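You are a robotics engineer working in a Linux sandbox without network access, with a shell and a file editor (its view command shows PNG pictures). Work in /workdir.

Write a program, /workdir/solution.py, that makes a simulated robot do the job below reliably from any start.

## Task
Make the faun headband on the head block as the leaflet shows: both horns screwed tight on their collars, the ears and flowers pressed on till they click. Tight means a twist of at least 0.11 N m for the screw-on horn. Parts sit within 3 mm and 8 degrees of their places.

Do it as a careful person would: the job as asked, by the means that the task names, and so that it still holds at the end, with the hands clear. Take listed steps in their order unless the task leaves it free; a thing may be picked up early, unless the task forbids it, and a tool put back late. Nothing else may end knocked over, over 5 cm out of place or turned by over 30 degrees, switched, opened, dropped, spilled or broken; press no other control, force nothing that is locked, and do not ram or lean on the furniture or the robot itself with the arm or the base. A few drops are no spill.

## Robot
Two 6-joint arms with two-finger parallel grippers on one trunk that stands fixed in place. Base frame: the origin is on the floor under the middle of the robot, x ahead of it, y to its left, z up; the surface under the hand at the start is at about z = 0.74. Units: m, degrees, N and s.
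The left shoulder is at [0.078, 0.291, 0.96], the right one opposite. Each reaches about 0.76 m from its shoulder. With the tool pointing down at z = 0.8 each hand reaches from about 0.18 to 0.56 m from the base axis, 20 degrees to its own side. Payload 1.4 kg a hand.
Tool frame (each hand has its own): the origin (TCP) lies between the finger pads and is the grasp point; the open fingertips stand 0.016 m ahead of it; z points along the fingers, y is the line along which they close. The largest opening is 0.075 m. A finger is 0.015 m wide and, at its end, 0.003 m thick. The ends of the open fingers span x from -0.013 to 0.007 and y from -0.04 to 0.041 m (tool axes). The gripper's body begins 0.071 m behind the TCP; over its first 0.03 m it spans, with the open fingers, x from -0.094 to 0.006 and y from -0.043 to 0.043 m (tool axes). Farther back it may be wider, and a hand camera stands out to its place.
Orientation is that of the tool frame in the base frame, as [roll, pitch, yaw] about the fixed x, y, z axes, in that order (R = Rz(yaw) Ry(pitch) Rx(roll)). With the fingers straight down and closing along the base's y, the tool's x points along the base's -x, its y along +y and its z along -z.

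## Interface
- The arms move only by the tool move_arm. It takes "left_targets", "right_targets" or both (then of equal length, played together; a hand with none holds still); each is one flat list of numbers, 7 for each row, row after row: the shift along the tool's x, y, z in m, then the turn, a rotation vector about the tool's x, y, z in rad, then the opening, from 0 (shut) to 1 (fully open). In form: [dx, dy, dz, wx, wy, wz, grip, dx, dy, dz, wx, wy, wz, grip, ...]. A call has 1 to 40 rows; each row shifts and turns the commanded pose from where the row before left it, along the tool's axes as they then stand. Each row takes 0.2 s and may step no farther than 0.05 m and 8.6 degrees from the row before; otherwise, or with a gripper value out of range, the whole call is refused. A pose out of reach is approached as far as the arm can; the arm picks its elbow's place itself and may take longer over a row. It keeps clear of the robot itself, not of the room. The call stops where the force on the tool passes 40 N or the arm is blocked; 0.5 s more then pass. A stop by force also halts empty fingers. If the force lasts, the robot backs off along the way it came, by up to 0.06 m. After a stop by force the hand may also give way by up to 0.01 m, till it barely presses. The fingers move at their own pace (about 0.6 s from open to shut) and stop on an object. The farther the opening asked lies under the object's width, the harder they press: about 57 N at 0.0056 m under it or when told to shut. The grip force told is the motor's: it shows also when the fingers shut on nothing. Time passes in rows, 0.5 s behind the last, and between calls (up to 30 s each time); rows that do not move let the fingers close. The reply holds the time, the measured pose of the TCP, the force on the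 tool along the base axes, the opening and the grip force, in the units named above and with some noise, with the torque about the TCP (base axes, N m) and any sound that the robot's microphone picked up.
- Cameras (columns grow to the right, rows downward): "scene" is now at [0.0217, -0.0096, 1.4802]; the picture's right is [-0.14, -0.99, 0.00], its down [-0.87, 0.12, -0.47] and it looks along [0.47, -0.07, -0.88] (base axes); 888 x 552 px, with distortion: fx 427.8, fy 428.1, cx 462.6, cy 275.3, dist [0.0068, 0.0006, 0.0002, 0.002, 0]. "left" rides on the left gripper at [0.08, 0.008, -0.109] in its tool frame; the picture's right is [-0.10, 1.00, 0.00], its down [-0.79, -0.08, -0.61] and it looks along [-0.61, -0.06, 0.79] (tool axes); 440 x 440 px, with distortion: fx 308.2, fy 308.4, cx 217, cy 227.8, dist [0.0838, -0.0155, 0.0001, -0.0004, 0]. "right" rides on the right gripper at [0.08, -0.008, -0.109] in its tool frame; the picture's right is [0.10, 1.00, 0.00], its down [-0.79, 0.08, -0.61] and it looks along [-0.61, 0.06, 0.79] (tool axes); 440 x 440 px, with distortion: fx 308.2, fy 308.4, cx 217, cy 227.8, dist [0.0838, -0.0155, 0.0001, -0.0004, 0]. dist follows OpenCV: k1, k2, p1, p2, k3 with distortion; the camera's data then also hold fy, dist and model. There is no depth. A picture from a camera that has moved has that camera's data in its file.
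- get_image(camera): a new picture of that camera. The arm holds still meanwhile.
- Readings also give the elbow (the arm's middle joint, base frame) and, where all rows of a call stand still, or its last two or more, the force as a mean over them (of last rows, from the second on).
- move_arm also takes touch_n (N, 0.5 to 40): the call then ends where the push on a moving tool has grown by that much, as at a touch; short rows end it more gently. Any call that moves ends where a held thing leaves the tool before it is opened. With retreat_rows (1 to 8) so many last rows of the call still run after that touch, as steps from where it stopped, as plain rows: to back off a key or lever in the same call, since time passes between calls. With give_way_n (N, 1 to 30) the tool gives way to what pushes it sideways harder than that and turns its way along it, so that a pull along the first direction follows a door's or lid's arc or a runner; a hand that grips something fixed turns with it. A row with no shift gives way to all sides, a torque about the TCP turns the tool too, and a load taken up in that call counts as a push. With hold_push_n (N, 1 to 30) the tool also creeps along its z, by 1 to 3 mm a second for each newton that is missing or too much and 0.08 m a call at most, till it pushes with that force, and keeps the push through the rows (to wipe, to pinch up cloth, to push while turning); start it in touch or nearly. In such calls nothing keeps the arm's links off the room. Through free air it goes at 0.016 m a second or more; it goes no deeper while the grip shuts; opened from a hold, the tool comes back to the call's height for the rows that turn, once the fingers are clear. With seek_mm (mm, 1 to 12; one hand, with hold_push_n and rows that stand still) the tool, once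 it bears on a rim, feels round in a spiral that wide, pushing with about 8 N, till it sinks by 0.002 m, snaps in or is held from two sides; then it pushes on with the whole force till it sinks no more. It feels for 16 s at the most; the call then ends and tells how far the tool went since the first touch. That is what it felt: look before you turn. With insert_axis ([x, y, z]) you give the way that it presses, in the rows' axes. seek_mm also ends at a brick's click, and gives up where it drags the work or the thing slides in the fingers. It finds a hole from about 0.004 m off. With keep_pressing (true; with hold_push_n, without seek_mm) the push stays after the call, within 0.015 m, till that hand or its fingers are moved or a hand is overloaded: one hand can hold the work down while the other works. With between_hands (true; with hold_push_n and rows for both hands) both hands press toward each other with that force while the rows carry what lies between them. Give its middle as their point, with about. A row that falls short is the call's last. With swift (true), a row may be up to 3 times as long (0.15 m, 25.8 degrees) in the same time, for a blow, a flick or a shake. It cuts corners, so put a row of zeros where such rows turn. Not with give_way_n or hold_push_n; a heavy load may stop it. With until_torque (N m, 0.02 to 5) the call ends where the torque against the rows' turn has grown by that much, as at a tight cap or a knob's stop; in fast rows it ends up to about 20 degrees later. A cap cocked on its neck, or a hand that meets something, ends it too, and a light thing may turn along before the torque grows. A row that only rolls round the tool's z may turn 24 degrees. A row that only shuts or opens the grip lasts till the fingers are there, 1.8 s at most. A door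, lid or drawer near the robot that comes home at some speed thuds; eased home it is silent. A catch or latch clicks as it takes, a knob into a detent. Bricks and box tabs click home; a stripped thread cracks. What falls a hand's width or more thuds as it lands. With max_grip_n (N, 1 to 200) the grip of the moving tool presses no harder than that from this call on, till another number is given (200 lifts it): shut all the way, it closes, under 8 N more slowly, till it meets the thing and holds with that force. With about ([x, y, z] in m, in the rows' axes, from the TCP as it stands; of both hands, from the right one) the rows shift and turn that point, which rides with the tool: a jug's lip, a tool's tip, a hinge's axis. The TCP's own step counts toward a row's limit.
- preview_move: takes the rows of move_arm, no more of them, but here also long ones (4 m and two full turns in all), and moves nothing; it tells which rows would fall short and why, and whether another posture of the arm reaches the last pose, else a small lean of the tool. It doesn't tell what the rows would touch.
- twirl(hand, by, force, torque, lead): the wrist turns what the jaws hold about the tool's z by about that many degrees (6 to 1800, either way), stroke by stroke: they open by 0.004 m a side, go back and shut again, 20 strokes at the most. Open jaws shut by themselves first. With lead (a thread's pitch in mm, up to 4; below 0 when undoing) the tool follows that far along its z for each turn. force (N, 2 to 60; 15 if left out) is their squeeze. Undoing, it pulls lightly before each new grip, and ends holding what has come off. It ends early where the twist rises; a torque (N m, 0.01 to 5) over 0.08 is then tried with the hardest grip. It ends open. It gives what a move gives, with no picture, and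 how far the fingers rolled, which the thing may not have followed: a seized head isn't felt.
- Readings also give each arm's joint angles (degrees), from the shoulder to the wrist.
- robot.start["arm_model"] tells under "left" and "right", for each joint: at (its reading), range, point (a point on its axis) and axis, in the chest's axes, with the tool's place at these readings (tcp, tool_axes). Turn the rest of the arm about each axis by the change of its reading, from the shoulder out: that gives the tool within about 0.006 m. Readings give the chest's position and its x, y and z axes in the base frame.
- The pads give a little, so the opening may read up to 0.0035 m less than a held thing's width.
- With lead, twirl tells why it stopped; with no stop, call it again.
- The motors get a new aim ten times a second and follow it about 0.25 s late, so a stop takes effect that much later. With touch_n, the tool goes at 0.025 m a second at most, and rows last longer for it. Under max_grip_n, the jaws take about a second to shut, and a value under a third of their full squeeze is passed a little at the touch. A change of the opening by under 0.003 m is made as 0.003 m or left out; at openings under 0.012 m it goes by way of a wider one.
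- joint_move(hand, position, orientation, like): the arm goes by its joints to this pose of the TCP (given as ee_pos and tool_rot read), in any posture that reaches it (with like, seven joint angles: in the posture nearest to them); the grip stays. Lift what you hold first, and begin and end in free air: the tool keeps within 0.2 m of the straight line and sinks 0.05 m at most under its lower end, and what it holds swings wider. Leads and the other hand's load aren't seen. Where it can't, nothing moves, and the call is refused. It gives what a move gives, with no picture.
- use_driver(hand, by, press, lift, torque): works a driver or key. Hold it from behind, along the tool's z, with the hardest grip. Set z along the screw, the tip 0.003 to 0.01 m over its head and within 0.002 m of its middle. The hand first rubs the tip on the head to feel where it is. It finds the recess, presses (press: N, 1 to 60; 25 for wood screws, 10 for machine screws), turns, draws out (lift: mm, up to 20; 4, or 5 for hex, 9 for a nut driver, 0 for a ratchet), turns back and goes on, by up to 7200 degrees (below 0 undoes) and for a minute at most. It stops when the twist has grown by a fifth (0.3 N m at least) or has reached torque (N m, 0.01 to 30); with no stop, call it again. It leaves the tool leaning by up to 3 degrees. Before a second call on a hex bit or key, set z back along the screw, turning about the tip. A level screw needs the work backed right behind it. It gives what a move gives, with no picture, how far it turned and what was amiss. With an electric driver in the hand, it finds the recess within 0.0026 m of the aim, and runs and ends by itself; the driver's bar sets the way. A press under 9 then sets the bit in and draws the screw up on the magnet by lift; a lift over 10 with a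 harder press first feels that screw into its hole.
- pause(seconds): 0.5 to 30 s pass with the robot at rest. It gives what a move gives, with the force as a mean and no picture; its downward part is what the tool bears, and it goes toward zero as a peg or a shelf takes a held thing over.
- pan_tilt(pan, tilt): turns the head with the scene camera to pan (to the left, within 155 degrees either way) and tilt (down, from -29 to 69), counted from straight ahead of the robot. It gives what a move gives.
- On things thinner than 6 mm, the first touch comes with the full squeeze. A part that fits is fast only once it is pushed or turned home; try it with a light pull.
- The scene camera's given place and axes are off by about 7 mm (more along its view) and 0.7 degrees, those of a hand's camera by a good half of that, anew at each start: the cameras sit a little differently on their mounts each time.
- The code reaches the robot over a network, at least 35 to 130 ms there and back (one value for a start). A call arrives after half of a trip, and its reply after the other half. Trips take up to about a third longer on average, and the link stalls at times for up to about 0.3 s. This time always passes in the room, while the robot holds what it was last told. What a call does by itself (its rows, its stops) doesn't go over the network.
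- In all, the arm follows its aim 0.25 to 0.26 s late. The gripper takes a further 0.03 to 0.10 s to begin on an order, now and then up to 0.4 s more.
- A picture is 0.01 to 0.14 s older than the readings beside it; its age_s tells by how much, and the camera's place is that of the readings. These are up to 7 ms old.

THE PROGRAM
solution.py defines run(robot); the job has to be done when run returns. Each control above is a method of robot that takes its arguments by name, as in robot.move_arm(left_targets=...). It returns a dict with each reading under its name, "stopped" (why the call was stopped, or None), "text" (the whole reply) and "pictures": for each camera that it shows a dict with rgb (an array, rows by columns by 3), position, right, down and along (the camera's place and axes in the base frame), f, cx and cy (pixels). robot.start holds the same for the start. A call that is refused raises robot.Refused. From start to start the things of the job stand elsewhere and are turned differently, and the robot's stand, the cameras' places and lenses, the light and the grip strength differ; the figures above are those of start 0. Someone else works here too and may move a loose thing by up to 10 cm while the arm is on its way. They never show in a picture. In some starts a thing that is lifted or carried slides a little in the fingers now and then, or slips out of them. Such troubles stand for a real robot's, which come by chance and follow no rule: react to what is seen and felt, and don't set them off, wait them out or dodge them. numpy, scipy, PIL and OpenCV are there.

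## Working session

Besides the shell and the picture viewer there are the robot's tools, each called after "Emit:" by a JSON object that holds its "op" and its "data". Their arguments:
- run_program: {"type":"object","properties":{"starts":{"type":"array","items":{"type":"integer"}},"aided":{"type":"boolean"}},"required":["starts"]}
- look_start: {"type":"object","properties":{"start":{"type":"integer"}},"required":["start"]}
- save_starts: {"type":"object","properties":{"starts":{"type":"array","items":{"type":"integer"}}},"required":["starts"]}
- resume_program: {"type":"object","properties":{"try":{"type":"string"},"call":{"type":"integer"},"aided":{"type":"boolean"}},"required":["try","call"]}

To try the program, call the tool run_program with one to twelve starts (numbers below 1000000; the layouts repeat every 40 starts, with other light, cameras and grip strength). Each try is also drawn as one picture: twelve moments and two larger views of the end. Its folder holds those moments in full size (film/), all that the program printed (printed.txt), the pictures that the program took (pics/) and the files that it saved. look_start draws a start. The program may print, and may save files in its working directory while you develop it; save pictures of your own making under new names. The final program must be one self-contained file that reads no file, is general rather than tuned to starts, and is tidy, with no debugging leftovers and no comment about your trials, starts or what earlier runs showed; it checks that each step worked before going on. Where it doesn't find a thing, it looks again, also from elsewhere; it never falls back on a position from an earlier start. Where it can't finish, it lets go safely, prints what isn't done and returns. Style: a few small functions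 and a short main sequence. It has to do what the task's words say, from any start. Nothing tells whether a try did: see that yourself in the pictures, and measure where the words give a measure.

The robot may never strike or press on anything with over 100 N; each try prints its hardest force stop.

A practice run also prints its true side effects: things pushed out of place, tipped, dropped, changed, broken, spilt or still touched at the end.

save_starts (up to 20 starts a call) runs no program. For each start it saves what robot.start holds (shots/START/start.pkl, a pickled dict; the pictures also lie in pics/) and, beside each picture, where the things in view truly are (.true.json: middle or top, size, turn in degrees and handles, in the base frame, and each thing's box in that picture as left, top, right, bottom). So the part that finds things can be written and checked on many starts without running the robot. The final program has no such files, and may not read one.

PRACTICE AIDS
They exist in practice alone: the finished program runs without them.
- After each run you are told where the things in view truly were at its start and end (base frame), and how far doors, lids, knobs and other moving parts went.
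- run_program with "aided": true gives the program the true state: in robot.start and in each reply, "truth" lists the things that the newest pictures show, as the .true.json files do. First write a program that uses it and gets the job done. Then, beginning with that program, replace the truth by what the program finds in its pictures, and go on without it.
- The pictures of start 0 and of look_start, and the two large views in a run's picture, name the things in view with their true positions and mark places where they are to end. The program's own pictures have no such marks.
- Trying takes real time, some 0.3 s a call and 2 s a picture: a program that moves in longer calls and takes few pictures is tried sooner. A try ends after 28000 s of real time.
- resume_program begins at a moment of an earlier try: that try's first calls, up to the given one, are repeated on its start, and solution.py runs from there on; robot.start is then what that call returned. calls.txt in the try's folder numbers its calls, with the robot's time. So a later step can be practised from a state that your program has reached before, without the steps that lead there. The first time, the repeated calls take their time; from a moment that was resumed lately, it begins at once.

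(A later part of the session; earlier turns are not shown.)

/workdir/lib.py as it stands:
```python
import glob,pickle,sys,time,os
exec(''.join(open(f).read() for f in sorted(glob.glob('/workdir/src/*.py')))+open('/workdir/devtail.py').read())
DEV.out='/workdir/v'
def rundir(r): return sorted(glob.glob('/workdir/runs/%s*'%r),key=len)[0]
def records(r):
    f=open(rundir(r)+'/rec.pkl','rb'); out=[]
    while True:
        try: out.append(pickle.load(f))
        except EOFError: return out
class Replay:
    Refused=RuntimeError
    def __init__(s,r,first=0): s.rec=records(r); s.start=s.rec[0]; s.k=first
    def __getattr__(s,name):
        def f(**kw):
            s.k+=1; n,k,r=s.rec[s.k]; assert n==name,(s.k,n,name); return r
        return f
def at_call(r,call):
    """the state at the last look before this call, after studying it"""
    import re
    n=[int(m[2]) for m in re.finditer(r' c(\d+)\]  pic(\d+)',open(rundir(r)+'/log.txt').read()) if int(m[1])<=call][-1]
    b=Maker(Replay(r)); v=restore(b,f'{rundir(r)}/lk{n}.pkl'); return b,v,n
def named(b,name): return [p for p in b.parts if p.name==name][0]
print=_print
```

```bash
cd /workdir && cat src/06_vision.py src/04_models.py; cat devtail.py; cat t4.py; cat mk.sh; cat lg.sh
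```

```text
# ---------------------------------------------------------------- seeing

# Bits of edge. The rows tell how far each moves along its normal for a twist of the thing.
Outline = namedtuple('Outline', 'points pixels normals lengths colours rows')
Tripod = namedtuple('Tripod', 'pose tint')


def sample(image, at):
    flat = np.clip(at, -9, 9999).reshape(len(at), -1, 2).astype(np.float32)
    return cv2.remap(image, flat, None, cv2.INTER_LINEAR).reshape(at.shape[:-1] + image.shape[2:])


def tones_of(rgb):
    r, g, b = cv2.split(np.log(np.float32(rgb) + 8))
    return cv2.merge([(r + g + b) / 3, r - 1.4 * g + 0.4 * b, g - b])


def likeness(tones, colour):
    mean, scatter = np.float32(COLOURS[colour])
    return 1 / (1 + (((tones - mean) / scatter) ** 2).sum(-1) ** 2 / 50)


def contrast_of(tones, ground):
    return np.linalg.norm((tones - ground) / np.float32([0.3, 0.08, 0.16]), axis=-1).clip(0, 1)


def camera_pose(picture):
    axes = Rotation.from_matrix(np.c_[picture['right'], picture['down'], picture['along']]).as_matrix()
    return pose(axes, 1000 * np.asarray(picture['position']))


class View:
    """One picture, freed of lens distortion. It holds as long as its camera does not move."""

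    def __init__(self, picture, camera):
        self.camera, self.shares = camera, {}
        self.f, self.c = np.array([picture['f'], picture.get('fy', picture['f'])]), np.array([picture['cx'], picture['cy']])
        self.size = np.array(picture['rgb'].shape[1::-1])
        K = np.r_[np.c_[np.diag(self.f), self.c], [Z]]
        at = cv2.initUndistortRectifyMap(K, np.array(picture.get('dist', np.zeros(5))), None, K, self.size, cv2.CV_32FC2)[0]
        self.rgb = cv2.remap(np.float32(picture['rgb']), at, None, cv2.INTER_CUBIC, borderMode=cv2.BORDER_REPLICATE).clip(0, 255)
        self.valid = np.float32(((at > 3) & (at < self.size - 4)).all(-1))
        self.tones, self.contrast = tones_of(cv2.GaussianBlur(self.rgb, (0, 0), 0.8)), np.ones_like(self.valid)

    @property
    def eye(self):
        return self.camera.pose[:3, 3]

    def shows(self, thing):
        return self.shares.get(thing, 0) >= 0.5

    def denies(self, thing):
        return self.shares.get(thing, 1) < 0.5

    def project(self, points):
        """Pixel and depth of points."""
        seen = apply(inverse(self.camera.pose), points)
        return seen[..., :2] / np.maximum(seen[..., 2:], 1) * self.f + self.c, seen[..., 2]

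    def rays(self, pixels):
        flat = (pixels - self.c) / self.f
        return np.insert(flat, 2, 1, axis=-1) @ self.camera.pose[:3, :3].T

    def at_height(self, pixels, z):
        rays = self.rays(pixels)
        return self.eye + rays * (z - self.eye[2]) / np.minimum(rays[..., 2:], -1e-3)

    def plane(self, z):
        return self.at_height(np.dstack(np.meshgrid(*map(np.arange, self.size))), z)

    def blobs(self, colours, allowed, size, count):
        """The pixels around which these colours are denser than farther off."""
        like = np.max([likeness(self.tones - self.camera.tint, colour) for colour in colours], axis=0)
        density = np.subtract(*(cv2.GaussianBlur(like * self.contrast * allowed, (0, 0), blur) for blur in (size / 3.5, size / 1.3)))
        for _ in range(count):
            _, peak, _, pixel = cv2.minMaxLoc(density)
            if peak > 0.05:
                cv2.circle(density, pixel, int(1.8 * size), 0, -1)
                yield np.array(pixel, float)

    def paint(self, solids, corner=(0, 0), size=None, scale=1.0):
        """A picture of colour numbers for (shape, pose) pairs; 0 is empty, 255 is 'none'."""
        image, patches = np.zeros((self.size if size is None else size)[::-1], np.uint8), []
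        for shape, T in solids:
            pixels, depth = self.project(apply(T, shape.points))
            pixels, first = np.int32((((pixels - corner + 0.5) * scale - 0.5) * 8).clip(-1e5, 1e5)), 0
            for colour, points in shape.pieces:
                span, first = slice(first, first + len(points)), first + len(points)
                if depth[span].min() > 5:
                    patches.append((depth[span].mean() + 1000 * (colour == 'board'), NUMBER.get(colour, 255), pixels[span]))
        for _, number, pixels in sorted(patches, key=lambda patch: -patch[0]):
            cv2.fillConvexPoly(image, cv2.convexHull(pixels), number, shift=3)
        return image

    def balance(self, solids):
        """Takes the camera's brightness and colour cast from the board."""
        board = (self.paint(solids) == NUMBER['board']) & (self.valid > 0)
        board &= likeness((self.tones - self.camera.tint + COLOURS['board'][0]) / 2, 'board') > 0.5
        for tones, usable in ((slice(1), board), (slice(1, 3), board & (self.rgb.max(-1) < 245))):
            if usable.sum() > 3000:
                self.camera.tint[tones] = (np.median(self.tones[usable], axis=0) - COLOURS['board'][0])[tones]

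    def match(self, shape, poses, shifts, hidden):
        """How well the colours of a shape meet the picture, for each pose moved by each shift."""
        centre = apply(poses[0], shape.centre)
        slides = self.project(centre + shifts)[0] - self.project(centre)[0]
        pixels = self.project(apply(np.array(poses), shape.points))[0].reshape(-1, 2).clip(-20, self.size + 20)
        scale = min(1.0, max(60 / (np.ptp(pixels, axis=0).max() + 1), 0.35))
        corner, slack = pixels.min(0) - 5 / scale, min(int(abs(slides).max() * scale) + 1, 60)
        size = np.int32(np.ptp(pixels, axis=0) * scale) + 11
        grid = corner + (np.dstack(np.meshgrid(*map(np.arange, size + 2 * slack))) - slack + 0.5) / scale - 0.5
        tones, shown = sample(self.tones, grid) - self.camera.tint, sample(self.valid * ~hidden, grid)
        contrast, scores = sample(self.contrast, grid), []
        maps = {colour: (likeness(tones, colour) * contrast - 0.4) * shown for colour in set(shape.colours) - {'none'}}
        for T in poses:
            image = self.paint([(shape, T)], corner, size, scale)
            around = cv2.dilate(image, np.ones((9, 9))) * (cv2.dilate(image, np.ones((3, 3))) == 0)
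            met, total = 0, 0
            for colour, like in maps.items():
                inside, outside = image == NUMBER[colour], around == NUMBER[colour]
                stamp = inside / (inside.sum() + 1) - outside / (outside.sum() + 0.2 * inside.sum() + 1)
                weight = (inside.sum() + 1e-6) ** 0.4
                met, total = met + cv2.matchTemplate(like, np.float32(weight * stamp), cv2.TM_CCORR), total + weight
            scores.append(sample(met, slides * scale + slack) / total)
        return np.array(scores)

    def outline(self, shape, T, others):
        """The bits of edge that should show against another colour."""
        bits = shape.rim(apply(inverse(T), self.eye))
        points = apply(T, shape.middle[bits])
        pixels, depth = self.project(points)
        keep = (depth > 20) & (sample(self.valid, pixels) > 0.9)
        bits, points, pixels, depth = bits[keep], points[keep], pixels[keep], depth[keep]
        run = self.project(points + shape.run[bits] @ T[:3, :3].T)[0] - pixels
        inward = self.project(points + unit(apply(T, shape.centres[shape.piece[bits]]) - points))[0] - pixels
        normals = unit(run)[:, ::-1] * (1, -1)
        normals *= -np.sign((normals * inward).sum(1, keepdims=True))
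        eye, rays = self.eye, self.rays(np.vstack([pixels - 1.2 * normals, pixels + 0.8 * normals, pixels + 2.5 * normals]))
        nearest, met = np.full(len(rays), np.inf), np.full(len(rays), '', 'U8')
        mine = np.zeros(len(rays), bool)
        for solid, place in [(shape, T), *others]:
            far, piece = solid.hit(apply(inverse(place), eye), rays @ place[:3, :3])
            closer = far < nearest
            nearest[closer], met[closer], mine[closer] = far[closer], solid.colours[piece[closer]], place is T
        own, met = shape.colours[shape.piece[bits]], met.reshape(3, -1)
        alike = (met == own) | (mine.reshape(3, -1) & shape.blends)
        keep = (own != 'none') & alike[0] & ~alike[1:].any(0) & (nearest.reshape(3, -1)[2] > depth - 5)
        points, normals, relative = shape.middle[bits[keep]], normals[keep], inverse(self.camera.pose) @ T
        seen, across = apply(relative, points), normals * self.f
        slopes = np.c_[across, -(across * seen[:, :2]).sum(1) / seen[:, 2]] / seen[:, 2:] @ relative[:3, :3]
        return Outline(points, pixels[keep], normals, np.linalg.norm(run[keep], axis=1).clip(0, 6), own[keep],
                       np.c_[np.cross(points, slopes), slopes])

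    def edges(self, outline, reach):
        """The offset of the likeliest edge along each normal, the trust in it, and the share of the outline that is met."""
        steps = np.arange(-int(2 * reach) - 6, int(2 * reach) + 7) / 2
        at = outline.pixels[:, None] + steps[:, None] * outline.normals[:, None]
        rgb = sample(self.rgb, at)
        change = 300 * np.linalg.norm(gaussian_filter1d(rgb, 1.4, axis=1, order=1), axis=2) / (rgb.mean(2).clip(0, 110) + 30)
        tones, like = sample(self.tones, at) - self.camera.tint, np.zeros(change.shape)
        for colour in set(outline.colours):
            like[outline.colours == colour] = likeness(tones[outline.colours == colour], colour)
        here, before, after, steps = change[:, 6:-6], change[:, 5:-7], change[:, 7:-5], steps[6:-6]
        good = ((here >= before) & (here > after) & (here > 3)) * here / (here + 10) * sample(self.valid, at[:, 6:-6])
        good = good * (0.05 + like[:, 2:-10]) * (1.2 - like[:, 11:-1]) * np.exp(-0.85 * (steps / reach) ** 2)
        best = np.arange(len(good)), good.argmax(1)
        fine = (before - after)[best] / np.minimum((before + after - 2 * here)[best], -1e-6) / 4
        offsets, good = np.where(good[best] > 0, steps[best[1]] + fine, 0), good[best]
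        share = np.average((good > 0.1) & (abs(offsets) < 1.2), weights=outline.lengths)
        return offsets, good * outline.lengths / (1 + (4 * offsets / reach) ** 2) / reach, share

    def pull(self, thing, others, start, sigmas):
        """Pulls a thing's outline onto the picture, looking for it within so many standard deviations."""
        belief, reach = thing.belief, None
        step = np.zeros(len(belief.cov))
        while reach is None or reach > 1.5:
            outline, slope = self.outline(thing.shape, thing.pose, others), thing.slope_from(self.camera)
            rows, doubt = outline.rows, slope @ belief.cov @ slope.T
            if outline.lengths.sum() < 25:
                return None
            if reach is None:
                reach = min(sigmas * (1 + np.sqrt(((rows @ doubt) * rows).sum(1).mean())), 16 if sigmas < 4 else 90)
            if reach > 16:
                slides = lattice((reach, reach), 2)
                shifts = slides / self.f * self.project(thing.centre)[1] @ self.camera.pose[:3, :2].T
                offsets = outline.normals @ slides[self.match(thing.shape, [thing.pose], shifts, self.covered(others, thing.centre)).argmax()]
                trust, reach = outline.lengths / outline.lengths.sum(), 12
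            else:
                offsets, trust, share = self.edges(outline, max(reach, 2.5))
                reach *= 0.75
            weight, drive = rows.T @ (rows * trust[:, None]), rows.T @ (trust * offsets)
            flaw = self.flaw(outline.points, inverse(self.camera.pose) @ thing.pose)
            damping = np.linalg.inv(np.eye(6) + weight @ flaw)
            weight = damping @ weight
            step = belief.gain(slope, weight) @ (damping @ drive + weight @ slope @ step)
            belief.correct(start, step)
        surprise = (slope @ step) @ np.linalg.solve(doubt + flaw, slope @ step)
        return share - 0.04 * max(np.sqrt(surprise) - 3, 0), step, slope, weight

    def fit(self, thing, others, least=0.5):
        """Keeps the best fit if that share of the outline is met. Returns the share, or None if the thing is out of sight."""
        belief, start, best = thing.belief, thing.belief.states(), None
        for sigmas in (3, 7, 1.6):
            result = self.pull(thing, others, start, sigmas)
            belief.correct(start, np.zeros(len(belief.cov)))
            if result and (not best or result[0] > best[0] + 0.04):
                best = result
            if not best or best[0] > 0.75:
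                break
        if best and best[0] >= least:
            belief.correct(start, best[1])
            belief.narrow(*best[2:])
        return best and best[0]

    def flaw(self, points, relative):
        """The doubt that stays in any fit, since models and edges are slightly off."""
        middle = points.mean(0)
        ray = apply(relative, middle) @ relative[:3, :3]
        far, size = np.linalg.norm(ray), np.linalg.norm(points.std(0))
        blur = np.hypot(0.12, 0.2 * far / self.f[0])
        doubt = spread(np.degrees(blur / size), blur) + block_diag(np.zeros((3, 3)), np.outer(ray, ray) * (1.5 * blur / size) ** 2)
        return adjoint(shift(middle)) @ doubt @ adjoint(shift(middle)).T

    def covered(self, solids, at):
        """The pixels taken by solids, as far as they may lie in front of a point."""
        far = np.linalg.norm(at - self.eye)
        return self.paint([(shape, T) for shape, T in solids
                           if shape is not BOARD and np.linalg.norm(apply(T, shape.centre) - self.eye) < far]) > 0

    def keep(self, solids):
        """A copy for finding what stands out from the table. It stays true when the camera and these solids move on."""
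        kept, reach = copy.copy(self), np.clip(45 * self.f[0] / (self.eye[2] - TABLE), 1, 100)
        ground = tones_of(cv2.medianBlur(np.uint8(self.rgb), 2 * int(reach) + 1))
        kept.camera, kept.solids = Tripod(self.camera.pose, self.camera.tint.copy()), solids
        kept.contrast = contrast_of(self.tones, ground)
        return kept


# ---------------------------------------------------------------- what the things look like

# Mean and scatter of brightness, redness and yellowness, in logarithms. 'none' only hides what lies behind it.
COLOURS = {
    'board': ((5.00, 0.04, 0.33), (0.35, 0.030, 0.08)),
    'peg': ((4.47, 0.12, 0.47), (0.39, 0.029, 0.08)),
    'head': ((4.66, 0.11, 0.46), (0.37, 0.025, 0.08)),
    'dark': ((3.90, 0.01, 0.04), (0.45, 0.040, 0.10)),
    'hand': ((3.70, 0.02, 0.03), (0.50, 0.090, 0.14)),
    'steel': ((4.60, 0.00, 0.12), (0.50, 0.050, 0.10)),
    'brown': ((3.90, 0.18, 0.23), (0.44, 0.043, 0.08)),
    'green': ((3.90, -0.27, 0.50), (0.55, 0.120, 0.13)),
    'moss': ((4.30, -0.44, 0.67), (0.45, 0.080, 0.10)),
    'root': ((3.98, 0.14, 0.26), (0.42, 0.049, 0.12)),
    'horn': ((4.28, 0.06, 0.51), (0.44, 0.030, 0.13)),
    'tip': ((4.52, 0.02, 0.62), (0.45, 0.033, 0.13)),
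    'ear': ((4.57, 0.18, 0.48), (0.31, 0.020, 0.05)),
    'lining': ((4.65, 0.26, 0.12), (0.35, 0.040, 0.06)),
    'gold': ((4.75, -0.07, 0.88), (0.38, 0.075, 0.27)),
    'yellow': ((4.50, -0.20, 1.17), (0.38, 0.090, 0.23)),
< truncated 31 characters >), (0.32, 0.025, 0.07)),
    'red': ((3.50, 1.00, 0.10), (0.45, 0.260, 0.10)),
    'pink': ((4.14, 0.59, -0.08), (0.45, 0.120, 0.09)),
}
NUMBER = {colour: k + 1 for k, colour in enumerate(COLOURS)}
TABLE, BOARD_HALF, BOARD_THICK = 740.0, np.array([135.0, 420.0]), 9.0
REST, COLLAR_THICK, THREAD = 39.4, 9.7, 7.0
STUD, EAR_PEG, CROWN = np.array([0, 41.1, 113.4]), np.array([0, 86.0, 65.3]), np.array([0, 0, 117.7])
VINE = np.array([(-47.1, 0, 111.6), (-44.1, 34.1, 105.6), (-35.1, 66.1, 88.6)])
MIRROR = np.array([1, -1, 1])


def both_sides(pieces):
    return pieces + [(colour, points * MIRROR) for colour, points in pieces]


def post(at, radius, height):
    return lathe([(radius, 0), (radius, height - 1), (radius - 0.8, height)], at, sides=10)


def head_shape():
    dome = [(np.cos(a), 85.3 + 65.2 * np.sin(a) ** 1.04) for a in np.radians(np.linspace(0, 87, 12))]
    cheek = np.array([(x, y, z) for x, z in ((12, 38.4), (21.5, 38.4), (17.7, 65), (22, 65)) for y in (60, 78)])
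    rest = [('dark', cheek), ('dark', cheek * (-1, 1, 1)), ('dark', box((-21.5, 62, 32), (21.5, 78.7, 38.4)))]
    return Shape([('head', lathe([(1, 30.5), *dome], sides=40) * (76, 66, 1)), ('dark', lathe([(40, 12), (40, 31)])),
                  ('dark', lathe([(81.7, 0), (81.7, 11), (78.5, 12.7)], sides=48)), *both_sides(rest)], 4)


def pegs_shape():
    side = [post((-85.4, 335, 0), 4.3, 9), box((-97, 377.5, 0), (-74, 381.7, 17.5)),
            *[post((-90, y, 0), 2, 4) for y in (140, 200, 260)]]
    pegs = [*side, *[points * MIRROR for points in side],
            *[box((x - 4.3, y - 11.5, 0), (x + 4.3, y + 11.5, 18.5)) for x in (57, 93) for y in (187.3, 323.3)],
            *[post((75, y, 0), 2.7, 7) for y in (-160, -245)], *[post((-20, y, 0), 3, 5) for y in (-150, -220)]]
    return Shape([('peg', points) for points in pegs], 3)


def band_shape():
    bow = [(70 * np.cos(a), 45.3 + 69.6 * np.sin(a), np.cos(a), np.sin(a)) for a in np.radians(range(0, 91, 10))]
    cuts = [[(x, y - d * ny, z - d * nz) for x in (-13, 13) for d in (0, 3.3)] for y, z, ny, nz in [(70, 0, 1, 0), *bow]]
    boss = lathe([(11.4, 0), (11.4, -14.3)], sides=24)
    boss[24:, 2] -= 0.8 * boss[24:, 1]
    twig = [*(VINE - 9.9 * Z), (-23.9, 72.1, 67.9), (-11.5, 71.2, 58.2)]
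    leaf = np.array([(0, -2.7, 0), (0, 2.7, 0), (13.6, -3, 0), (13.6, 3, 0), (17.6, 0, 0), (13.6, 0, 2), (13.6, 0, -2)])
    side = [('brown', np.vstack(pair)) for pair in zip(cuts, cuts[1:])]
    side += [('brown', boss + STUD), ('steel', post(STUD, 3, 18.8)),
             ('brown', box((-8.8, 66, 60.3), (8.8, 95, 65.3))), ('steel', post(EAR_PEG, 3.3, 11))]
    side += [('green', rod(a, b, 2.5)) for a, b in zip(twig, twig[1:])]
    side += [('green', apply(turn(Z, 180 - yaw), leaf) + VINE[k] - 7 * Z)
             for k, yaw in ((0, 38), (1, -18), (1, 58), (2, 2), (2, 78))]
    knots = [*VINE, *(VINE[1:] * MIRROR)]
    return Shape([*both_sides(side), ('green', lathe([(5.1, -4), (5.1, 0)], CROWN)),
                  *[('green', lathe([(5.5, -10), (5.5, 0)], at)) for at in knots],
                  *[('steel', post(at, 1.5, 8.2)) for at in [*knots, CROWN]]])


def horn_shape():
    middle = np.c_[(0, 0, 1, 3.5, 7.3, 12.7, 19.6, 26.8), np.zeros(8), np.linspace(0, 74, 8)]
    along = [Z, *unit(np.gradient(middle, axis=0))[1:]]
    rings = [apply(pose(np.c_[np.cross(Y, z), Y, z], at), lathe([(r, 0)]))
             for at, z, r in zip(middle, along, (17.1, 16.3, 14.9, 13, 10.6, 7.6, 4.5, 1.1))]
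    colours = ['root'] * 2 + ['horn'] * 2 + ['tip'] * 3
    return Shape([(colour, np.vstack(rings[k:k + 2])) for k, colour in enumerate(colours)], blends=True)


def ear_shape(side):
    widths = (3.4, 8.2, 13.2, 16.8, 18.5, 17.6, 14.6, 10.2, 5.8, 1)
    leaf = lathe(zip(widths, (0, 4, 10, 18, 27, 36, 45, 54, 61, 67.1)), sides=16) * (0.3, 1, 1)
    lining = (leaf - 32 * Z) * (0.6, 0.72, 0.75) + (-2.7, 0, 32)
    return Shape([('ear', lathe([(8.5, 0), (8.5, 18), (5, 22.1)])), ('ear', apply(LEAF, leaf) * (1, side, 1)),
                  ('lining', apply(LEAF, lining) * (1, side, 1))], blends=True)


def flower_shape(bloom, colour, heart=None):
    pieces = [('green', lathe([(6.2, 0), (6.8, 9.5)])), ('green', lathe([(6.8, 9.5), bloom[0]])), (colour, lathe(bloom))]
    return Shape(pieces + [(heart, lathe([(3.8, -1), (3.8, 0.1)], bloom[-1][1] * Z))] * bool(heart))


# Along a finger: tool z, its far edge in tool x, and its inner and outer face.
FINGER = np.array([(-74, -92, 1.2, 26), (-58, -92, 1.2, 25), (-44, -57.4, 0.9, 19.5), (-29, -37.8, 0.6, 13.3),
                   (-14, -27.5, 0.3, 7.1), (12.6, -4.9, -0.3, 2.45)])


@lru_cache(maxsize=40)
def hand_shape(opening):
    cuts = [[(x, y + opening / 2, z) for x in (far, 7.1) for y in faces] for z, far, *faces in FINGER]
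    finger = [('hand' if k else 'none', np.vstack(cuts[k:k + 2])) for k in range(5)]
    return Shape([*both_sides(finger), ('none', box((-94, -45, -92), (9, 45, -58))),
                  ('none', lathe([(32, -200), (32, -92)], (-44, 0, 0))), ('none', box((64, -24, -136), (104, 24, -112)))], 4)


LEAF = shift((1.1, 6.6, 16.2)) @ turn(X, -62.3)
ROSE, DAISY = [(8.6, 11.3), (12.2, 14.6), (13.5, 21), (8.2, 23.9)], [(8.3, 12), (11.8, 14), (12.4, 20.8), (5.9, 22.8)]
HEAD, PEGS, BAND, HORN = head_shape(), pegs_shape(), band_shape(), horn_shape()
BOARD = Shape([*PEGS.pieces, *[('board', box((x, y, -BOARD_THICK), (x + 134.5, y + 140, 0)))
                               for x in (-134.5, 0) for y in range(-420, 420, 140)]], 5)
COLLAR = Shape([('moss', lathe([(18.1, 0), (20.1, 2.8), (19.6, 6.5), (14, COLLAR_THICK)], sides=32))])
STAND = Shape([('none', box((-100, -440, 795), (161, 440, 865)))], 200)
NEIGHBOURS = Shape([('none', box((40, -900, 0), (400, -495, 125)))], 200)
LEAFLET = Shape([('white', box((0, -210, 0), (3, 210, 299)))], 8)
LINKS = [Shape([('none', lathe([(45, -35), (45, length + 35)], sides=10))], 15) for length in (UPPER_ARM, FOREARM, 85, 60)]


# ================================================================ development only
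import pickle as _pk, time as _time, os as _os, traceback as _tb, zlib as _zl
np.set_printoptions(precision=2, suppress=True, linewidth=200)
class DEV: t=0; calls=0; pics=0; log=None; rec=None; bench=None; t0=_time.time(); truth=None; out='.'
def say(*a):
    if DEV.log is None: DEV.log=open(DEV.out+'/log.txt','w')
    print(f'[{DEV.t:6.1f} c{DEV.calls}]',*[round(float(x),2) if isinstance(x,(float,np.floating)) else x for x in a],file=DEV.log,flush=True)
def nm(x): return getattr(x,'name','board' if x.shape is BOARD else 'head')
class Cap(BaseException): pass
DEV.cap=125
class Spy:
    def __init__(s,robot): s.r=robot; s.start=robot.start; s.Refused=robot.Refused; DEV.rec=open('rec.pkl','wb'); _pk.dump(robot.start,DEV.rec)
    def __getattr__(s,name):
        def f(**kw):
            DEV.calls+=1
            if _time.time()-DEV.t0>DEV.cap*60: say('TIMECAP'); raise Cap()
            try: r=getattr(s.r,name)(**kw)
            except s.Refused as e: say('REFUSED',name,e); _pk.dump((name,kw,str(e)),DEV.rec); raise
            DEV.t=r.get('t',DEV.t); DEV.last=r if name!='get_image' else getattr(DEV,'last',None); _pk.dump((name,kw,{k:v for k,v in r.items() if k not in('pictures','truth')}),DEV.rec); DEV.rec.flush()
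            if name=='get_image': DEV.pics+=1; DEV.truth=r.get('truth')
            else:
                odd=[l for l in r['text'].splitlines() if not l.startswith(('t:','left_','right_','chest','head pan','right joints allow','left joints allow','stops so far'))]
                if odd or r['stopped']: say('  TEXT',name,r['stopped'],odd)
            return r
        return f
def overlay(b,v,sc=2):
    im=cv2.resize((255*(v.rgb[:,:,::-1]/255)**0.75).astype(np.uint8),None,fx=sc,fy=sc,interpolation=cv2.INTER_CUBIC)
    for t in [b.board,b.head,b.leaflet,*b.arms,*[p for p in b.parts if p.found]]:
        _,uv,n,ln,*_=v.outline(t.shape,t.pose,b.solids(t)); sh=getattr(v,'shares',{}).get(t,1)
        for p,nn,l in zip(uv,n,ln):
            d=nn[::-1]*[1,-1]*min(l,4)/4
            cv2.line(im,tuple(((p-d+.5)*sc*16-8).astype(int)),tuple(((p+d+.5)*sc*16-8).astype(int)),(255,255,0) if sh is None or sh>=.4 else (0,0,255),1,cv2.LINE_AA,4)
    return np.ascontiguousarray(im if v.camera is b.scene else im[::-1,::-1])
def snap(b,v,tag=''):
    cv2.imwrite(f'{DEV.out}/o{DEV.pics:03d}{tag}.jpg',overlay(b,v),[1,85])
def wrap(cls,name,after=None,before=None):
    old=getattr(cls,name)
    def new(s,*a,**k):
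        m=before(s,*a,**k) if before else None
        r=old(s,*a,**k)
        try: after and after(s,r,m,*a,**k)
        except Exception as e: say('DEVERROR',name,repr(e))
        return r
    setattr(cls,name,new)
def tw(T): t=to_twist(T); return np.r_[np.degrees(t[:3]),t[3:]].round(1)
def _look(s,v,m,*a,**k):
    cam=v.camera
    say(f' pic{DEV.pics}',cam.name,'fix',tw(inverse(m)@inverse(s.board.pose)@(cam.parent or cam).pose),' '.join(f'{nm(t).replace("left ","L").replace("right ","R")}:{x:.2f}' for t,x in v.shares.items() if x is not None)); snap(s,v)
    whole=v.paint(s.solids()); got={}
    for t,x in v.shares.items():
        if (x or 0)>0.65:
            own=v.paint([(t.shape,t.pose)])
            for c in set(t.shape.colours)-{'none'}:
                px=(v.tones-cam.tint)[(cv2.erode(np.uint8((own==NUMBER[c])&(whole==own)),np.ones((3,3)))>0)&(v.valid>0)]
                if len(px)>8: got[str(c)]=px[np.random.default_rng(0).integers(len(px),size=40)]
    _pk.dump((cam.name,got),open(DEV.out+'/tones.pkl','ab'))
wrap(Bench,'study',_look,lambda s,v:inverse(s.board.pose)@(v.camera.parent or v.camera).pose)
wrap(Bench,'adopt',lambda s,r,m,fs:say(' adopt',[(p.name,*p.centre.round().tolist(),round(angle(p.pose[:3,2],Z))) for p in m if p.found],'missing',[p.name for p in m if not p.found],'top',max([f.score for f in fs],default=0)),lambda s,fs:[p for p in s.parts if not p.found])
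wrap(Bench,'find_parts',lambda s,r,m,v:snap(s,v,'f'))
def _settle(s,r,m,T,point=(0,0,0),*a,**k): say('  settle',s.name,r,DEV.calls-m,apply(T,point)-apply(s.pose,point),tw(T@inverse(s.pose))[:3])
wrap(Arm,'settle',_settle,lambda *a,**k:DEV.calls)
def dump(b):
    fr=b.belief.frames; skip=('belief','robot','shape','kind','other','camera','span','host')
    return b.belief.cov,[{**{k:(fr.index(v) if k=='parent' and v else v) for k,v in f.__dict__.items() if k not in skip}} for f in fr]
def save(b,tag):
    _pk.dump(dump(b),open(f'{DEV.out}/ck{DEV.calls}.pkl','wb')); say('CHECKPOINT',tag)
def _picture(s,pic,m,cam):
    _pk.dump((*dump(s),cam.name,{**pic,'rgb':cv2.imencode('.jpg',pic['rgb'],[1,97,7,0x111111])[1]},DEV.truth),open(f'{DEV.out}/lk{DEV.pics}.pkl','wb'))
wrap(Bench,'picture',_picture)
def restore(b,path):
    b.belief.cov,ds,*more=_pk.load(open(path,'rb')); fr=b.belief.frames
    for f,d in zip(fr,ds):
        f.__dict__.update({k:v for k,v in d.items() if k not in("stem","lag_weight","lag_sum")}); f.parent=None if d['parent'] is None else fr[d['parent']]
    for a in b.arms: a.shape=hand_shape(round(a.opening*4)/4)
    for p in b.parts: p.tried=p.__dict__.pop('mishaps',p.tried)
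    for p in b.parts: p.shape=p.kind.shape
    nouns=[p.noun for p in b.parts]; b.parts.sort(key=lambda p:(nouns.index(p.noun),-p.seat[1,3]))
    if more:
        DEV.truth=more[2]; cam=[c for c in (b.scene,*[a.camera for a in b.arms]) if c.name==more[0]][0]
        return View({**more[1],'rgb':cv2.imdecode(more[1]['rgb'],1)},cam)
NAMES={'headband':'vine headband','collar':'moss collar','horn':'screw-on horn','left ear':'left faun ear','right ear':'right faun ear','pink rose':'pink rose','daisy':'white daisy','sunflower':'yellow sunflower','red rose':'red rose'}
def tname(p): return [v for k,v in NAMES.items() if p.name.endswith(k)][0]
def resumed(robot,run,call):
    import glob
    d=sorted(glob.glob('/workdir/runs/%s*'%run),key=len)[0]
    class R: pass
    r=R(); r.start=_pk.load(open(d+'/rec.pkl','rb')); r.Refused=robot.Refused
    s=Spy(r); s.r=robot; b=Maker(s); restore(b,f'{d}/ck{call}.pkl'); DEV.calls=call; return b
def off(p): T=p.offset; return np.r_[np.degrees(T[:2,2]),yaw_of(T),T[:3,3]].round(1)
wrap(Arm,'fingers',lambda s,r,m,*a,**k:a[0]==0 and say('  fingers',s.name,a,'->',s.opening,DEV.last[s.name+'_finger_force']))
wrap(Planner,'plan',lambda s,r,m,*a,**k:say('PLAN',s.part.name,' | '.join(f'{l.arm.name} w{s.grasps.widths[l.grasp]} {s.grasps.tools[l.grasp][:3,2]} {l.where}' for l in r),round(yaw_of(r[-1].end))))
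def _state(tag): return lambda s,r,m,*a,**k:say(tag,[p for p in a if isinstance(p,Part)][0].name,r,off([p for p in a if isinstance(p,Part)][0]),'band',off(s.band),'head',tw(s.head.state)[2:5])
for _n in('lower','is_home','stayed_behind','press'): wrap(Maker,_n,_state(_n.upper()))
wrap(Maker,'pinch',None,lambda s,a,p,tool,*x:setattr(DEV,'tool',tool))
wrap(Maker,'grab',lambda s,r,m,p:say('GRABBED',p.name,p.parent.name,tw(DEV.tool@p.state)))
wrap(Planner,'touch',lambda s,r,m:say('TOUCH',s.part.name,r[0].name,r[2],r[1][:3,1:3].T.ravel()))
wrap(Maker,'survey',lambda s,r,m:save(s,'survey')); wrap(Maker,'fit_on',lambda s,r,m,p:save(s,p.name+' cpu %d min %d'%(_time.process_time(),(_time.time()-DEV.t0)/60)))
wrap(Maker,'straighten',lambda s,r,m:say('STRAIGHT',off(s.band),[off(p)[5] for p in s.parts]))
wrap(Maker,'look_with_both',lambda s,r,m:[say('   off',off(p)) for p in s.parts if p.parent in s.arms])

def _push(s,*a,**k): DEV.pushing=True; return s.pose
def _pushed(s,r,m,pt,f,*a,**k): DEV.pushing=False; say('  pushed',f,apply(s.pose,pt)-apply(m,pt),tw(s.pose@inverse(m))[:3],s.heard)
wrap(Arm,'push',_pushed,_push); DEV.pushing=False
wrap(Arm,'send',lambda s,r,m,*a,**k:DEV.pushing and say('   force',DEV.last[s.name+'_ft_force']))
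def _w0(s,*a): DEV.tq=[]; return a[0].pose
def _w1(s,r,m,a,h,t): say('TWIST',t,r,DEV.tq,tw(inverse(m)@a.pose),a.opening); DEV.tq=None
DEV.tq=None; wrap(Maker,'withstands',_w1,_w0); wrap(Arm,'follow',lambda s,r,m,*a,**k:DEV.tq is not None and DEV.tq.append(s.torque[2]))
wrap(View,'fit',lambda s,r,m,t,o,least=0:least==NEVER and t.shape is HORN and say('   horn as',round(yaw_of(t.offset)),r))
_print=print
def print(*a,**k):
    if 'file' in k: return _print(*a,**k)
    say('PRINT',*a,[f.name for f in _tb.extract_tb(__import__('sys').exc_info()[2]) if f.name!='new'][2:]); _print(*a)
_run=run; _fit=Maker.fit_on
def _fit_on(s,p):
    try: _fit(s,p)
    except Exception as e:
        print('FAILED',repr(e)); say(_tb.format_exc()[-400:] if not isinstance(e,Trouble) else ''); s.recover(); s.clear_away()
        if p is s.band: raise
Maker.fit_on=_fit_on
def run(robot):
    try: _run(Spy(robot))
    except Cap: _print('TIMECAP')
    except Exception: say(_tb.format_exc()); _print(_tb.format_exc()[-100:])
cd /workdir; cat src/*.py devtail.py $1 > solution.py
# lg.sh run fromcall tocall [pattern to drop]
d=$(ls -d /workdir/runs/$1* | head -1); awk -v a=$2 -v b=$3 '{if(match($0,/ c[0-9]+\]/)) c=substr($0,RSTART+2,RLENGTH-3)+0; if(c>=a&&c<=b) print}' $d/log.txt | grep -vE "${4:-settle}" | tr -s ' ' | cut -c1-${W:-200}
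```

```bash
cd /workdir && ls runs | grep 025; for s in 1 3; do d=$(ls -d runs/025_start$s | head -1); grep -nE "left ear" $d/log.txt | grep -v " pic" | cut -c1-200 | tr -s ' '; echo; done; cat w7.py
```

```text
025_start0
025_start1
025_start10
025_start12
025_start13
025_start18
025_start2
025_start3
025_start4
025_start5
025_start6
025_start9
1:[ 17.7 c8] adopt [('headband', 521.0, 324.0, 811.0, 4)] missing ['left collar', 'right collar', 'left horn', 'right horn', 'left ear', 'right ear', 'left pink rose', 'right pink rose', 'left daisy
2:[ 17.7 c8] adopt [('right collar', 357.0, -373.0, 759.0, 13), ('left collar', 437.0, -349.0, 758.0, 13), ('right horn', 261.0, -223.0, 763.0, 104), ('left horn', 511.0, 134.0, 761.0, 107), ('left 
699:[2588.4 c1308] adopt [('left ear', 366.0, 164.0, 751.0, 91)] missing [] top 0.85
700:[2588.4 c1308] PLAN left ear left w22 [-0.87 0.5 0. ] table | right w22 [-0.87 0.5 0. ] air | left w37 [ 0. -0.89 -0.46] seat 0
707:[2619.4 c1322] GRABBED left ear left [-1.3 -0.8 -0.7 -0.8 2. 0.4]
708:[2619.4 c1322] PLAN left ear left w22 [-0.87 0.49 0.02] table | right w22 [-0.87 0.49 0.02] air | left w37 [ 0. -0.89 -0.46] seat 0
712:[2652.2 c1333] adopt [('left ear', 369.0, 153.0, 750.0, 90)] missing [] top 0.89
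713:[2652.2 c1333] PLAN left ear right w22 [-0.87 0.5 0. ] air | left w37 [-0.26 -0.86 -0.45] seat 0
720:[2694.9 c1349] GRABBED left ear right [-1.7 0.3 2. -2.1 1.5 -0. ]
721:[2694.9 c1349] PLAN left ear right w22 [-0.85 0.53 0.01] table | right w22 [-0.87 0.5 0. ] air | left w37 [ 0. -0.89 -0.46] seat 0
725:[2730.9 c1361] adopt [('left ear', 428.0, -368.0, 750.0, 91)] missing [] top 0.92
726:[2730.9 c1361] PLAN left ear right w22 [-0.87 0.5 0. ] air | left w37 [ 0. -0.89 -0.46] seat 0
733:[2764.8 c1375] GRABBED left ear right [-1. -1. -0.1 -1.6 2.2 0.4]
734:[2764.8 c1375] PLAN left ear right w22 [-0.87 0.5 0.02] air | left w37 [ 0. -0.89 -0.46] seat 0
737:[2793.4 c1380] PLAN left ear left w37 [ 0. -0.89 -0.46] seat 0
744:[2824.4 c1397] GRABBED left ear left [-0.5 1.8 2.6 1.4 -1.2 -0.2]
745:[2824.4 c1397] PLAN left ear left w37 [-0.03 -0.88 -0.47] seat 0
762:[2856.8 c1415] LOWER left ear None [ 0.6 -0.5 -0.4 0.1 0.7 1.7] band [ 0.1 -0. 0.1 -0.3 -0.1 -0.3] head [-0.1 -0.2 -0.4]
765:[2861.6 c1419] IS_HOME left ear True [-0.3 5.3 1.2 -0. -0.1 2.2] band [ 0. -0. 0.1 -0.3 -0.1 -0.3] head [-0.1 -0.1 -0.5]
766:[2861.6 c1419] TOUCH left ear left 0 [-0.68 0.68 -0.26 0.18 -0.18 -0.97]
783:[2899.1 c1436] PRESS left ear None [-0. 5.3 1.5 -0.1 -0.1 2.2] band [ 0. -0. 0.1 -0.3 -0. -0.3] head [-0.2 -0. -0.5]
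786:[2901.0 c1439] IS_HOME left ear True [ 0.4 5.4 1.2 -0. -0.3 2.2] band [-0. -0.2 -0. -0.2 -0.4 -0.2] head [-0.4 0. -0.6]
787:[2901.0 c1439] CHECKPOINT left ear cpu 486 min 99

1:[ 17.0 c8] adopt [('headband', 526.0, 315.0, 816.0, 1)] missing ['left collar', 'right collar', 'left horn', 'right horn', 'left ear', 'right ear', 'left pink rose', 'right pink rose', 'left daisy
2:[ 17.0 c8] adopt [('left collar', 543.0, -198.0, 758.0, 12), ('right collar', 450.0, -323.0, 749.0, 12), ('left horn', 630.0, -53.0, 759.0, 89), ('right horn', 475.0, -221.0, 763.0, 105), ('left e
546:[1929.5 c863] adopt [('left ear', 403.0, 577.0, 749.0, 88)] missing ['right pink rose'] top 0.85
547:[1929.5 c863] PLAN left ear left w37 [-0.87 -0.44 -0.23] air | right w17 [ 0. 0.71 -0.71] air | left w37 [ 0.26 -0.86 -0.45] seat 0
554:[1964.9 c877] GRABBED left ear left [ 0. 0.1 -0.4 -0.4 -2.3 -0.9]
555:[1964.9 c877] PLAN left ear left w37 [-0.86 -0.45 -0.23] air | right w17 [ 0. 0.71 -0.71] air | left w37 [ 0.26 -0.86 -0.45] seat 0
558:[1992.4 c883] PLAN left ear right w17 [ 0. 0.26 -0.97] air | left w37 [ 0.26 -0.86 -0.45] seat 0
565:[2029.3 c897] GRABBED left ear right [-4.6 -1.6 -0.8 2. -1.7 -4.2]
566:[2029.3 c897] PLAN left ear right w17 [-0.03 0.34 -0.94] air | left w37 [ 0.26 -0.86 -0.45] seat 0
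569:[2054.4 c902] PLAN left ear left w37 [ 0.26 -0.86 -0.45] seat 0
576:[2079.5 c917] GRABBED left ear left [ 0.9 -0.1 0.6 1.3 -0.7 -0.6]
577:[2079.5 c917] PLAN left ear left w37 [ 0.25 -0.86 -0.44] seat 0
598:[2132.9 c948] LOWER left ear None [-0. 0.1 -0.7 -0.5 -0.6 1.3] band [ 0.3 -0.3 0.4 -0.1 -0.3 0. ] head [-0.2 0.3 -0.2]
601:[2138.5 c952] IS_HOME left ear True [-0.1 5.9 0.3 -0.1 -0.5 1.9] band [ 0.3 -0.2 0.5 -0.1 -0.4 -0. ] head [-0.3 0.2 -0.5]
602:[2138.5 c952] TOUCH left ear left 0 [-0.68 0.7 -0.22 0.25 -0.07 -0.97]
619:[2175.1 c969] PRESS left ear None [-0.1 5.9 0.8 -0.2 -0.2 2.1] band [ 0.3 -0.2 0.5 -0.1 -0.7 -0. ] head [-0.3 0.2 -0.1]
622:[2177.1 c972] IS_HOME left ear True [-0.6 5.2 1.1 0.3 -0. 1.5] band [ 0.3 -0.2 0.2 -0.1 -0.8 0. ] head [-0.5 0.2 0. ]
623:[2177.1 c972] CHECKPOINT left ear cpu 429 min 66

from lib import *
import re
for d in sorted(glob.glob('runs/%s'%sys.argv[1])):
    run=os.path.basename(d); R=records(run); out=[]
    for k,(n,kw,r) in enumerate(R[1:],1):
        if n!='move_arm' or isinstance(r,str): continue
        side='left' if 'left_targets' in kw else 'right'; F=np.linalg.norm(r[side+'_ft_force']); rows=np.reshape(kw[side+'_targets'],(-1,7))
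        if ('snap' in r['text'] or F>11 or r['stopped']) and rows[0,6]==0 and 7<len(rows)<18:
            T=np.eye(4)
            for row in rows: T=T@from_twist([*row[3:6],*row[:3]*1000])
            prev=[x[2] for x in R[k-3:k] if x[0]!='get_image'][-1]; t=to_twist(T)
            out.append(f"c{k}:{np.linalg.norm(t[3:]):.0f}mm/{np.degrees(np.linalg.norm(t[:3])):.0f}d/{F:.0f}N/m{1000*np.linalg.norm(np.subtract(r[side+'_ee_pos'],prev[side+'_ee_pos'])):.0f}"+'*'*('snap' in r['text'])+'!'*bool(r['stopped']))
    print(run[9:],*out)
```

```bash
cd /workdir && export OMP_NUM_THREADS=1; python w7.py '025*' | tail -150 | cut -c1-170
```

```text
0 c916:72mm/12d/15N/m6* c1060:64mm/11d/13N/m6* c1101:88mm/16d/13N/m6* c1353:99mm/18d/15N/m8* c1407:107mm/19d/14N/m7* c1446:121mm/23d/14N/m8* c1492:75mm/13d/15N/m6*
1 c1429:58mm/11d/13N/m3 c1431:99mm/18d/24N/m8 c1433:130mm/25d/30N/m12 c1435:146mm/28d/34N/m13 c1534:48mm/9d/16N/m3* c1571:82mm/16d/15N/m5* c1629:65mm/10d/16N/m4* c1687:43
10 c990:62mm/11d/16N/m5* c1180:80mm/15d/12N/m5* c1225:60mm/11d/14N/m5* c1285:55mm/9d/14N/m4* c1331:75mm/13d/15N/m5* c1387:98mm/19d/13N/m8* c1427:58mm/10d/14N/m5*
12 c915:60mm/11d/13N/m5* c1009:57mm/10d/16N/m5* c1061:67mm/13d/14N/m6* c1105:64mm/11d/12N/m4* c1150:60mm/11d/14N/m6* c1201:87mm/16d/14N/m7* c1249:98mm/18d/13N/m8 c1251:15
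13 c720:65mm/11d/13N/m6* c823:67mm/11d/14N/m5* c870:79mm/15d/13N/m7* c913:64mm/10d/14N/m5* c961:80mm/15d/11N/m8* c1016:61mm/9d/12N/m4* c1061:79mm/14d/12N/m8* c1137:94mm/1
18 c644:95mm/25d/2N/m96! c1000:75mm/12d/12N/m7* c1095:76mm/12d/13N/m6* c1138:77mm/13d/13N/m7* c1182:88mm/15d/13N/m7* c1232:76mm/12d/13N/m5* c1319:116mm/21d/14N/m8 c1321:1
2 c1126:63mm/11d/13N/m6* c1221:70mm/11d/14N/m4* c1260:61mm/11d/12N/m5* c1300:88mm/15d/14N/m6* c1396:131mm/23d/15N/m8 c1398:205mm/36d/22N/m18 c1400:265mm/49d/2N/m7*!
3 c962:58mm/10d/13N/m5 c964:98mm/17d/23N/m7 c966:133mm/23d/28N/m15 c968:145mm/26d/32N/m16 c1075:100mm/19d/16N/m8* c1125:129mm/21d/14N/m7* c1173:61mm/9d/14N/m6* c1230:50mm
4 c715:62mm/11d/15N/m5* c804:70mm/11d/16N/m5* c851:100mm/15d/13N/m7* c889:95mm/17d/13N/m6* c946:131mm/22d/14N/m10 c948:203mm/36d/21N/m20 c950:265mm/48d/5N/m7! c1101:106mm
5 c1370:54mm/9d/14N/m4* c1408:47mm/11d/13N/m4* c1444:46mm/8d/13N/m4* c1493:37mm/7d/13N/m3* c1552:54mm/8d/14N/m4* c1602:93mm/20d/16N/m5* c1683:50mm/11d/14N/m4 c1685:80mm/1
6 c753:59mm/11d/12N/m5* c984:47mm/9d/13N/m4* c1022:67mm/13d/14N/m5* c1064:62mm/13d/14N/m5* c1366:45mm/7d/14N/m3 c1368:71mm/12d/22N/m5 c1370:97mm/16d/4N/m16! c1496:75mm/14
9 c703:50mm/9d/13N/m5* c805:67mm/11d/13N/m7* c842:46mm/9d/13N/m4* c891:62mm/8d/13N/m5* c935:44mm/8d/14N/m4* c1005:95mm/19d/12N/m7* c1047:114mm/23d/14N/m9* c1092:55mm/11d/
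```

```bash
cd /workdir && for d in runs/025_start* runs/024_start*; do grep -E "(IS_HOME|LOWER|TOUCH) (left|right) ear|pushed.*snap" $d/log.txt | awk -v d=${d#runs/} '/LOWER/{printf "\n%s %s %s ", d, $(NF-26), $(NF-25)} /ear/{s=$0; sub(/band.*/,"",s); sub(/^[^]]*\] /,"",s); gsub(/ +/," ",s); sub(/(left|right) ear/,"",s); printf "| %s", s}'; done | cut -c1-250 | head -60
```

```text
025_start13 [1639.0 c706] LOWER left ear None [ 0.6  1.  -1.1 -0.9 -0.8  1.9] band [ 0.3 -0.1  0.  -0.1  0.  -0.1] head [ 0.2  0.2 -0.4] [1639.0 | LOWER  None [ 0.6 1. -1.1 -0.9 -0.8 1.9] | IS_HOME  True [-0.1 5.9 0.8 0. -0.4 2.3] | TOUCH  left 0 [-0
025_start4 [1662.1 c701] LOWER left ear None [-0.1  1.2 -0.9  0.5 -0.2  2. ] band [ 0.  -0.2  0.  -0.1 -0.4 -0.1] head [ 0.4  0.  -0.2] [1662.1 | LOWER  None [-0.1 1.2 -0.9 0.5 -0.2 2. ] | IS_HOME  False [-0.1 6. 0.5 0.4 -0.2 2.5] | TOUCH  left 0 [-0awk: cmd. line:1: (FILENAME=- FNR=1) fatal: attempt to access field -3
awk: cmd. line:1: (FILENAME=- FNR=1) fatal: attempt to access field -1
awk: cmd. line:1: (FILENAME=- FNR=1) fatal: attempt to access field -1
awk: cmd. line:1: (FILENAME=- FNR=1) fatal: attempt to access field -1
awk: cmd. line:1: (FILENAME=- FNR=6) fatal: attempt to access field -1
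awk: cmd. line:1: (FILENAME=- FNR=1) fatal: attempt to access field -1
awk: cmd. line:1: (FILENAME=- FNR=1) fatal: attempt to access field -2
awk: cmd. line:1: (FILENAME=- FNR=1) fatal: attempt to access field -1
awk: cmd. line:1: (FILENAME=- FNR=6) fatal: attempt to access field -3
awk: cmd. line:1: (FILENAME=- FNR=9) fatal: attempt to access field -2
awk: cmd. line:1: (FILENAME=- FNR=2) fatal: attempt to access field -2
awk: cmd. line:1: (FILENAME=- FNR=1) fatal: attempt to access field -1
awk: cmd. line:1: (FILENAME=- FNR=1) fatal: attempt to access field -2
awk: cmd. line:1: (FILENAME=- FNR=1) fatal: attempt to access field -2
```

```bash
cd /workdir && W=170 sh lg.sh 025_start1 1415 1440 "settle| force \["; W=170 sh lg.sh 025_start3 948 973 "settle| force \[| pic"
```

```text
[2856.8 c1415] pic262 right fix [ 0. -0. -0. 0.1 -0. -0. ] head:0.96 board:0.98 headband:0.88 Lcollar:0.89 Rcollar:0.64 Rhorn:0.93 Lhorn:0.94 Lear:0.88 Lpink rose:0.92 Ld
[2856.8 c1415] off [ 0.6 -0.5 -0.4 0.1 0.7 1.7]
[2856.8 c1415] LOWER left ear None [ 0.6 -0.5 -0.4 0.1 0.7 1.7] band [ 0.1 -0. 0.1 -0.3 -0.1 -0.3] head [-0.1 -0.2 -0.4]
[2861.6 c1418] pic263 left fix [-0. 0. -0.1 0.3 -0.1 -0. ] head:0.84 board:0.88 headband:0.85 Lcollar:0.62 Rcollar:0.94 Rhorn:0.59 Lhorn:0.87 Lear:0.72
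[2861.6 c1419] pic264 right fix [ 0. -0. -0. 0. 0. -0.] head:0.98 board:0.98 headband:0.89 Lcollar:0.83 Rcollar:0.62 Rhorn:0.99 Lhorn:0.95 Lear:0.91 Lpink rose:0.96 Ldais
[2861.6 c1419] IS_HOME left ear True [-0.3 5.3 1.2 -0. -0.1 2.2] band [ 0. -0. 0.1 -0.3 -0.1 -0.3] head [-0.1 -0.1 -0.5]
[2861.6 c1419] TOUCH left ear left 0 [-0.68 0.68 -0.26 0.18 -0.18 -0.97]
[2877.3 c1422] fingers left (0,) -> 0.0 13.2
[2877.3 c1423] pic265 left fix [-0.1 -0.1 -0.1 -0.6 0.3 0.1] head:0.95 board:0.95 headband:0.86 Lcollar:0.60 Lhorn:0.68 Lear:0.55
[2880.7 c1426] pic266 left fix [-0.1 0.1 0.1 1. 0.1 0.2] head:0.89 board:0.96 headband:0.88 Lcollar:0.54 Lhorn:0.70 Lear:0.44
[2887.8 c1430] pushed [ -0.23 -2.55 -13.76] [ 0.46 -1.07 -0.29] [-0.2 -0.2 -0.1] 
[2891.2 c1432] pushed [ -0.35 -4.01 -21.63] [ 0.03 -0.78 0.18] [-0.3 -0.1 -0.1] 
[2894.9 c1434] pushed [ -0.48 -5.46 -29.49] [ 1.26 -0.02 -0.11] [-0.1 -0.2 0.1] 
[2899.1 c1436] pushed [ -0.55 -6.19 -33.43] [ 0.2 -0.24 -0.25] [-0.1 -0.1 -0. ] 
[2899.1 c1436] PRESS left ear None [-0. 5.3 1.5 -0.1 -0.1 2.2] band [ 0. -0. 0.1 -0.3 -0. -0.3] head [-0.2 -0. -0.5]
[2901.0 c1438] pic267 left fix [-0. -0.1 -0.1 -0.8 0.1 0. ] head:0.80 board:0.99 headband:0.87 Lcollar:0.69 Lhorn:0.66 Lear:0.68
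[2901.0 c1439] pic268 right fix [-0.1 0.3 -0.1 1. 0.7 0.5] board:1.00
[2901.0 c1439] IS_HOME left ear True [ 0.4 5.4 1.2 -0. -0.3 2.2] band [-0. -0.2 -0. -0.2 -0.4 -0.2] head [-0.4 0. -0.6]
[2901.0 c1439] CHECKPOINT left ear cpu 486 min 99
[2132.9 c948] off [-0. 0.1 -0.7 -0.5 -0.6 1.3]
[2132.9 c948] LOWER left ear None [-0. 0.1 -0.7 -0.5 -0.6 1.3] band [ 0.3 -0.3 0.4 -0.1 -0.3 0. ] head [-0.2 0.3 -0.2]
[2138.5 c952] IS_HOME left ear True [-0.1 5.9 0.3 -0.1 -0.5 1.9] band [ 0.3 -0.2 0.5 -0.1 -0.4 -0. ] head [-0.3 0.2 -0.5]
[2138.5 c952] TOUCH left ear left 0 [-0.68 0.7 -0.22 0.25 -0.07 -0.97]
[2153.0 c955] fingers left (0,) -> 0.0 31.6
[2163.7 c963] pushed [ -0.03 -2.39 -13.79] [ 0.27 -2.54 -0.75] [-0.4 0. -0.1] 
[2167.2 c965] pushed [ -0.05 -3.76 -21.68] [-0.07 -0.43 0.15] [-0.3 -0. -0. ] 
[2170.8 c967] pushed [ -0.07 -5.13 -29.56] [-0.01 -0.8 -0.63] [-0.1 0. -0.1] 
[2175.1 c969] pushed [ -0.08 -5.81 -33.5 ] [ 0.45 -0.79 0.18] [-0.1 0. -0.1] 
[2175.1 c969] PRESS left ear None [-0.1 5.9 0.8 -0.2 -0.2 2.1] band [ 0.3 -0.2 0.5 -0.1 -0.7 -0. ] head [-0.3 0.2 -0.1]
[2177.1 c972] IS_HOME left ear True [-0.6 5.2 1.1 0.3 -0. 1.5] band [ 0.3 -0.2 0.2 -0.1 -0.8 0. ] head [-0.5 0.2 0. ]
[2177.1 c972] CHECKPOINT left ear cpu 429 min 66
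```

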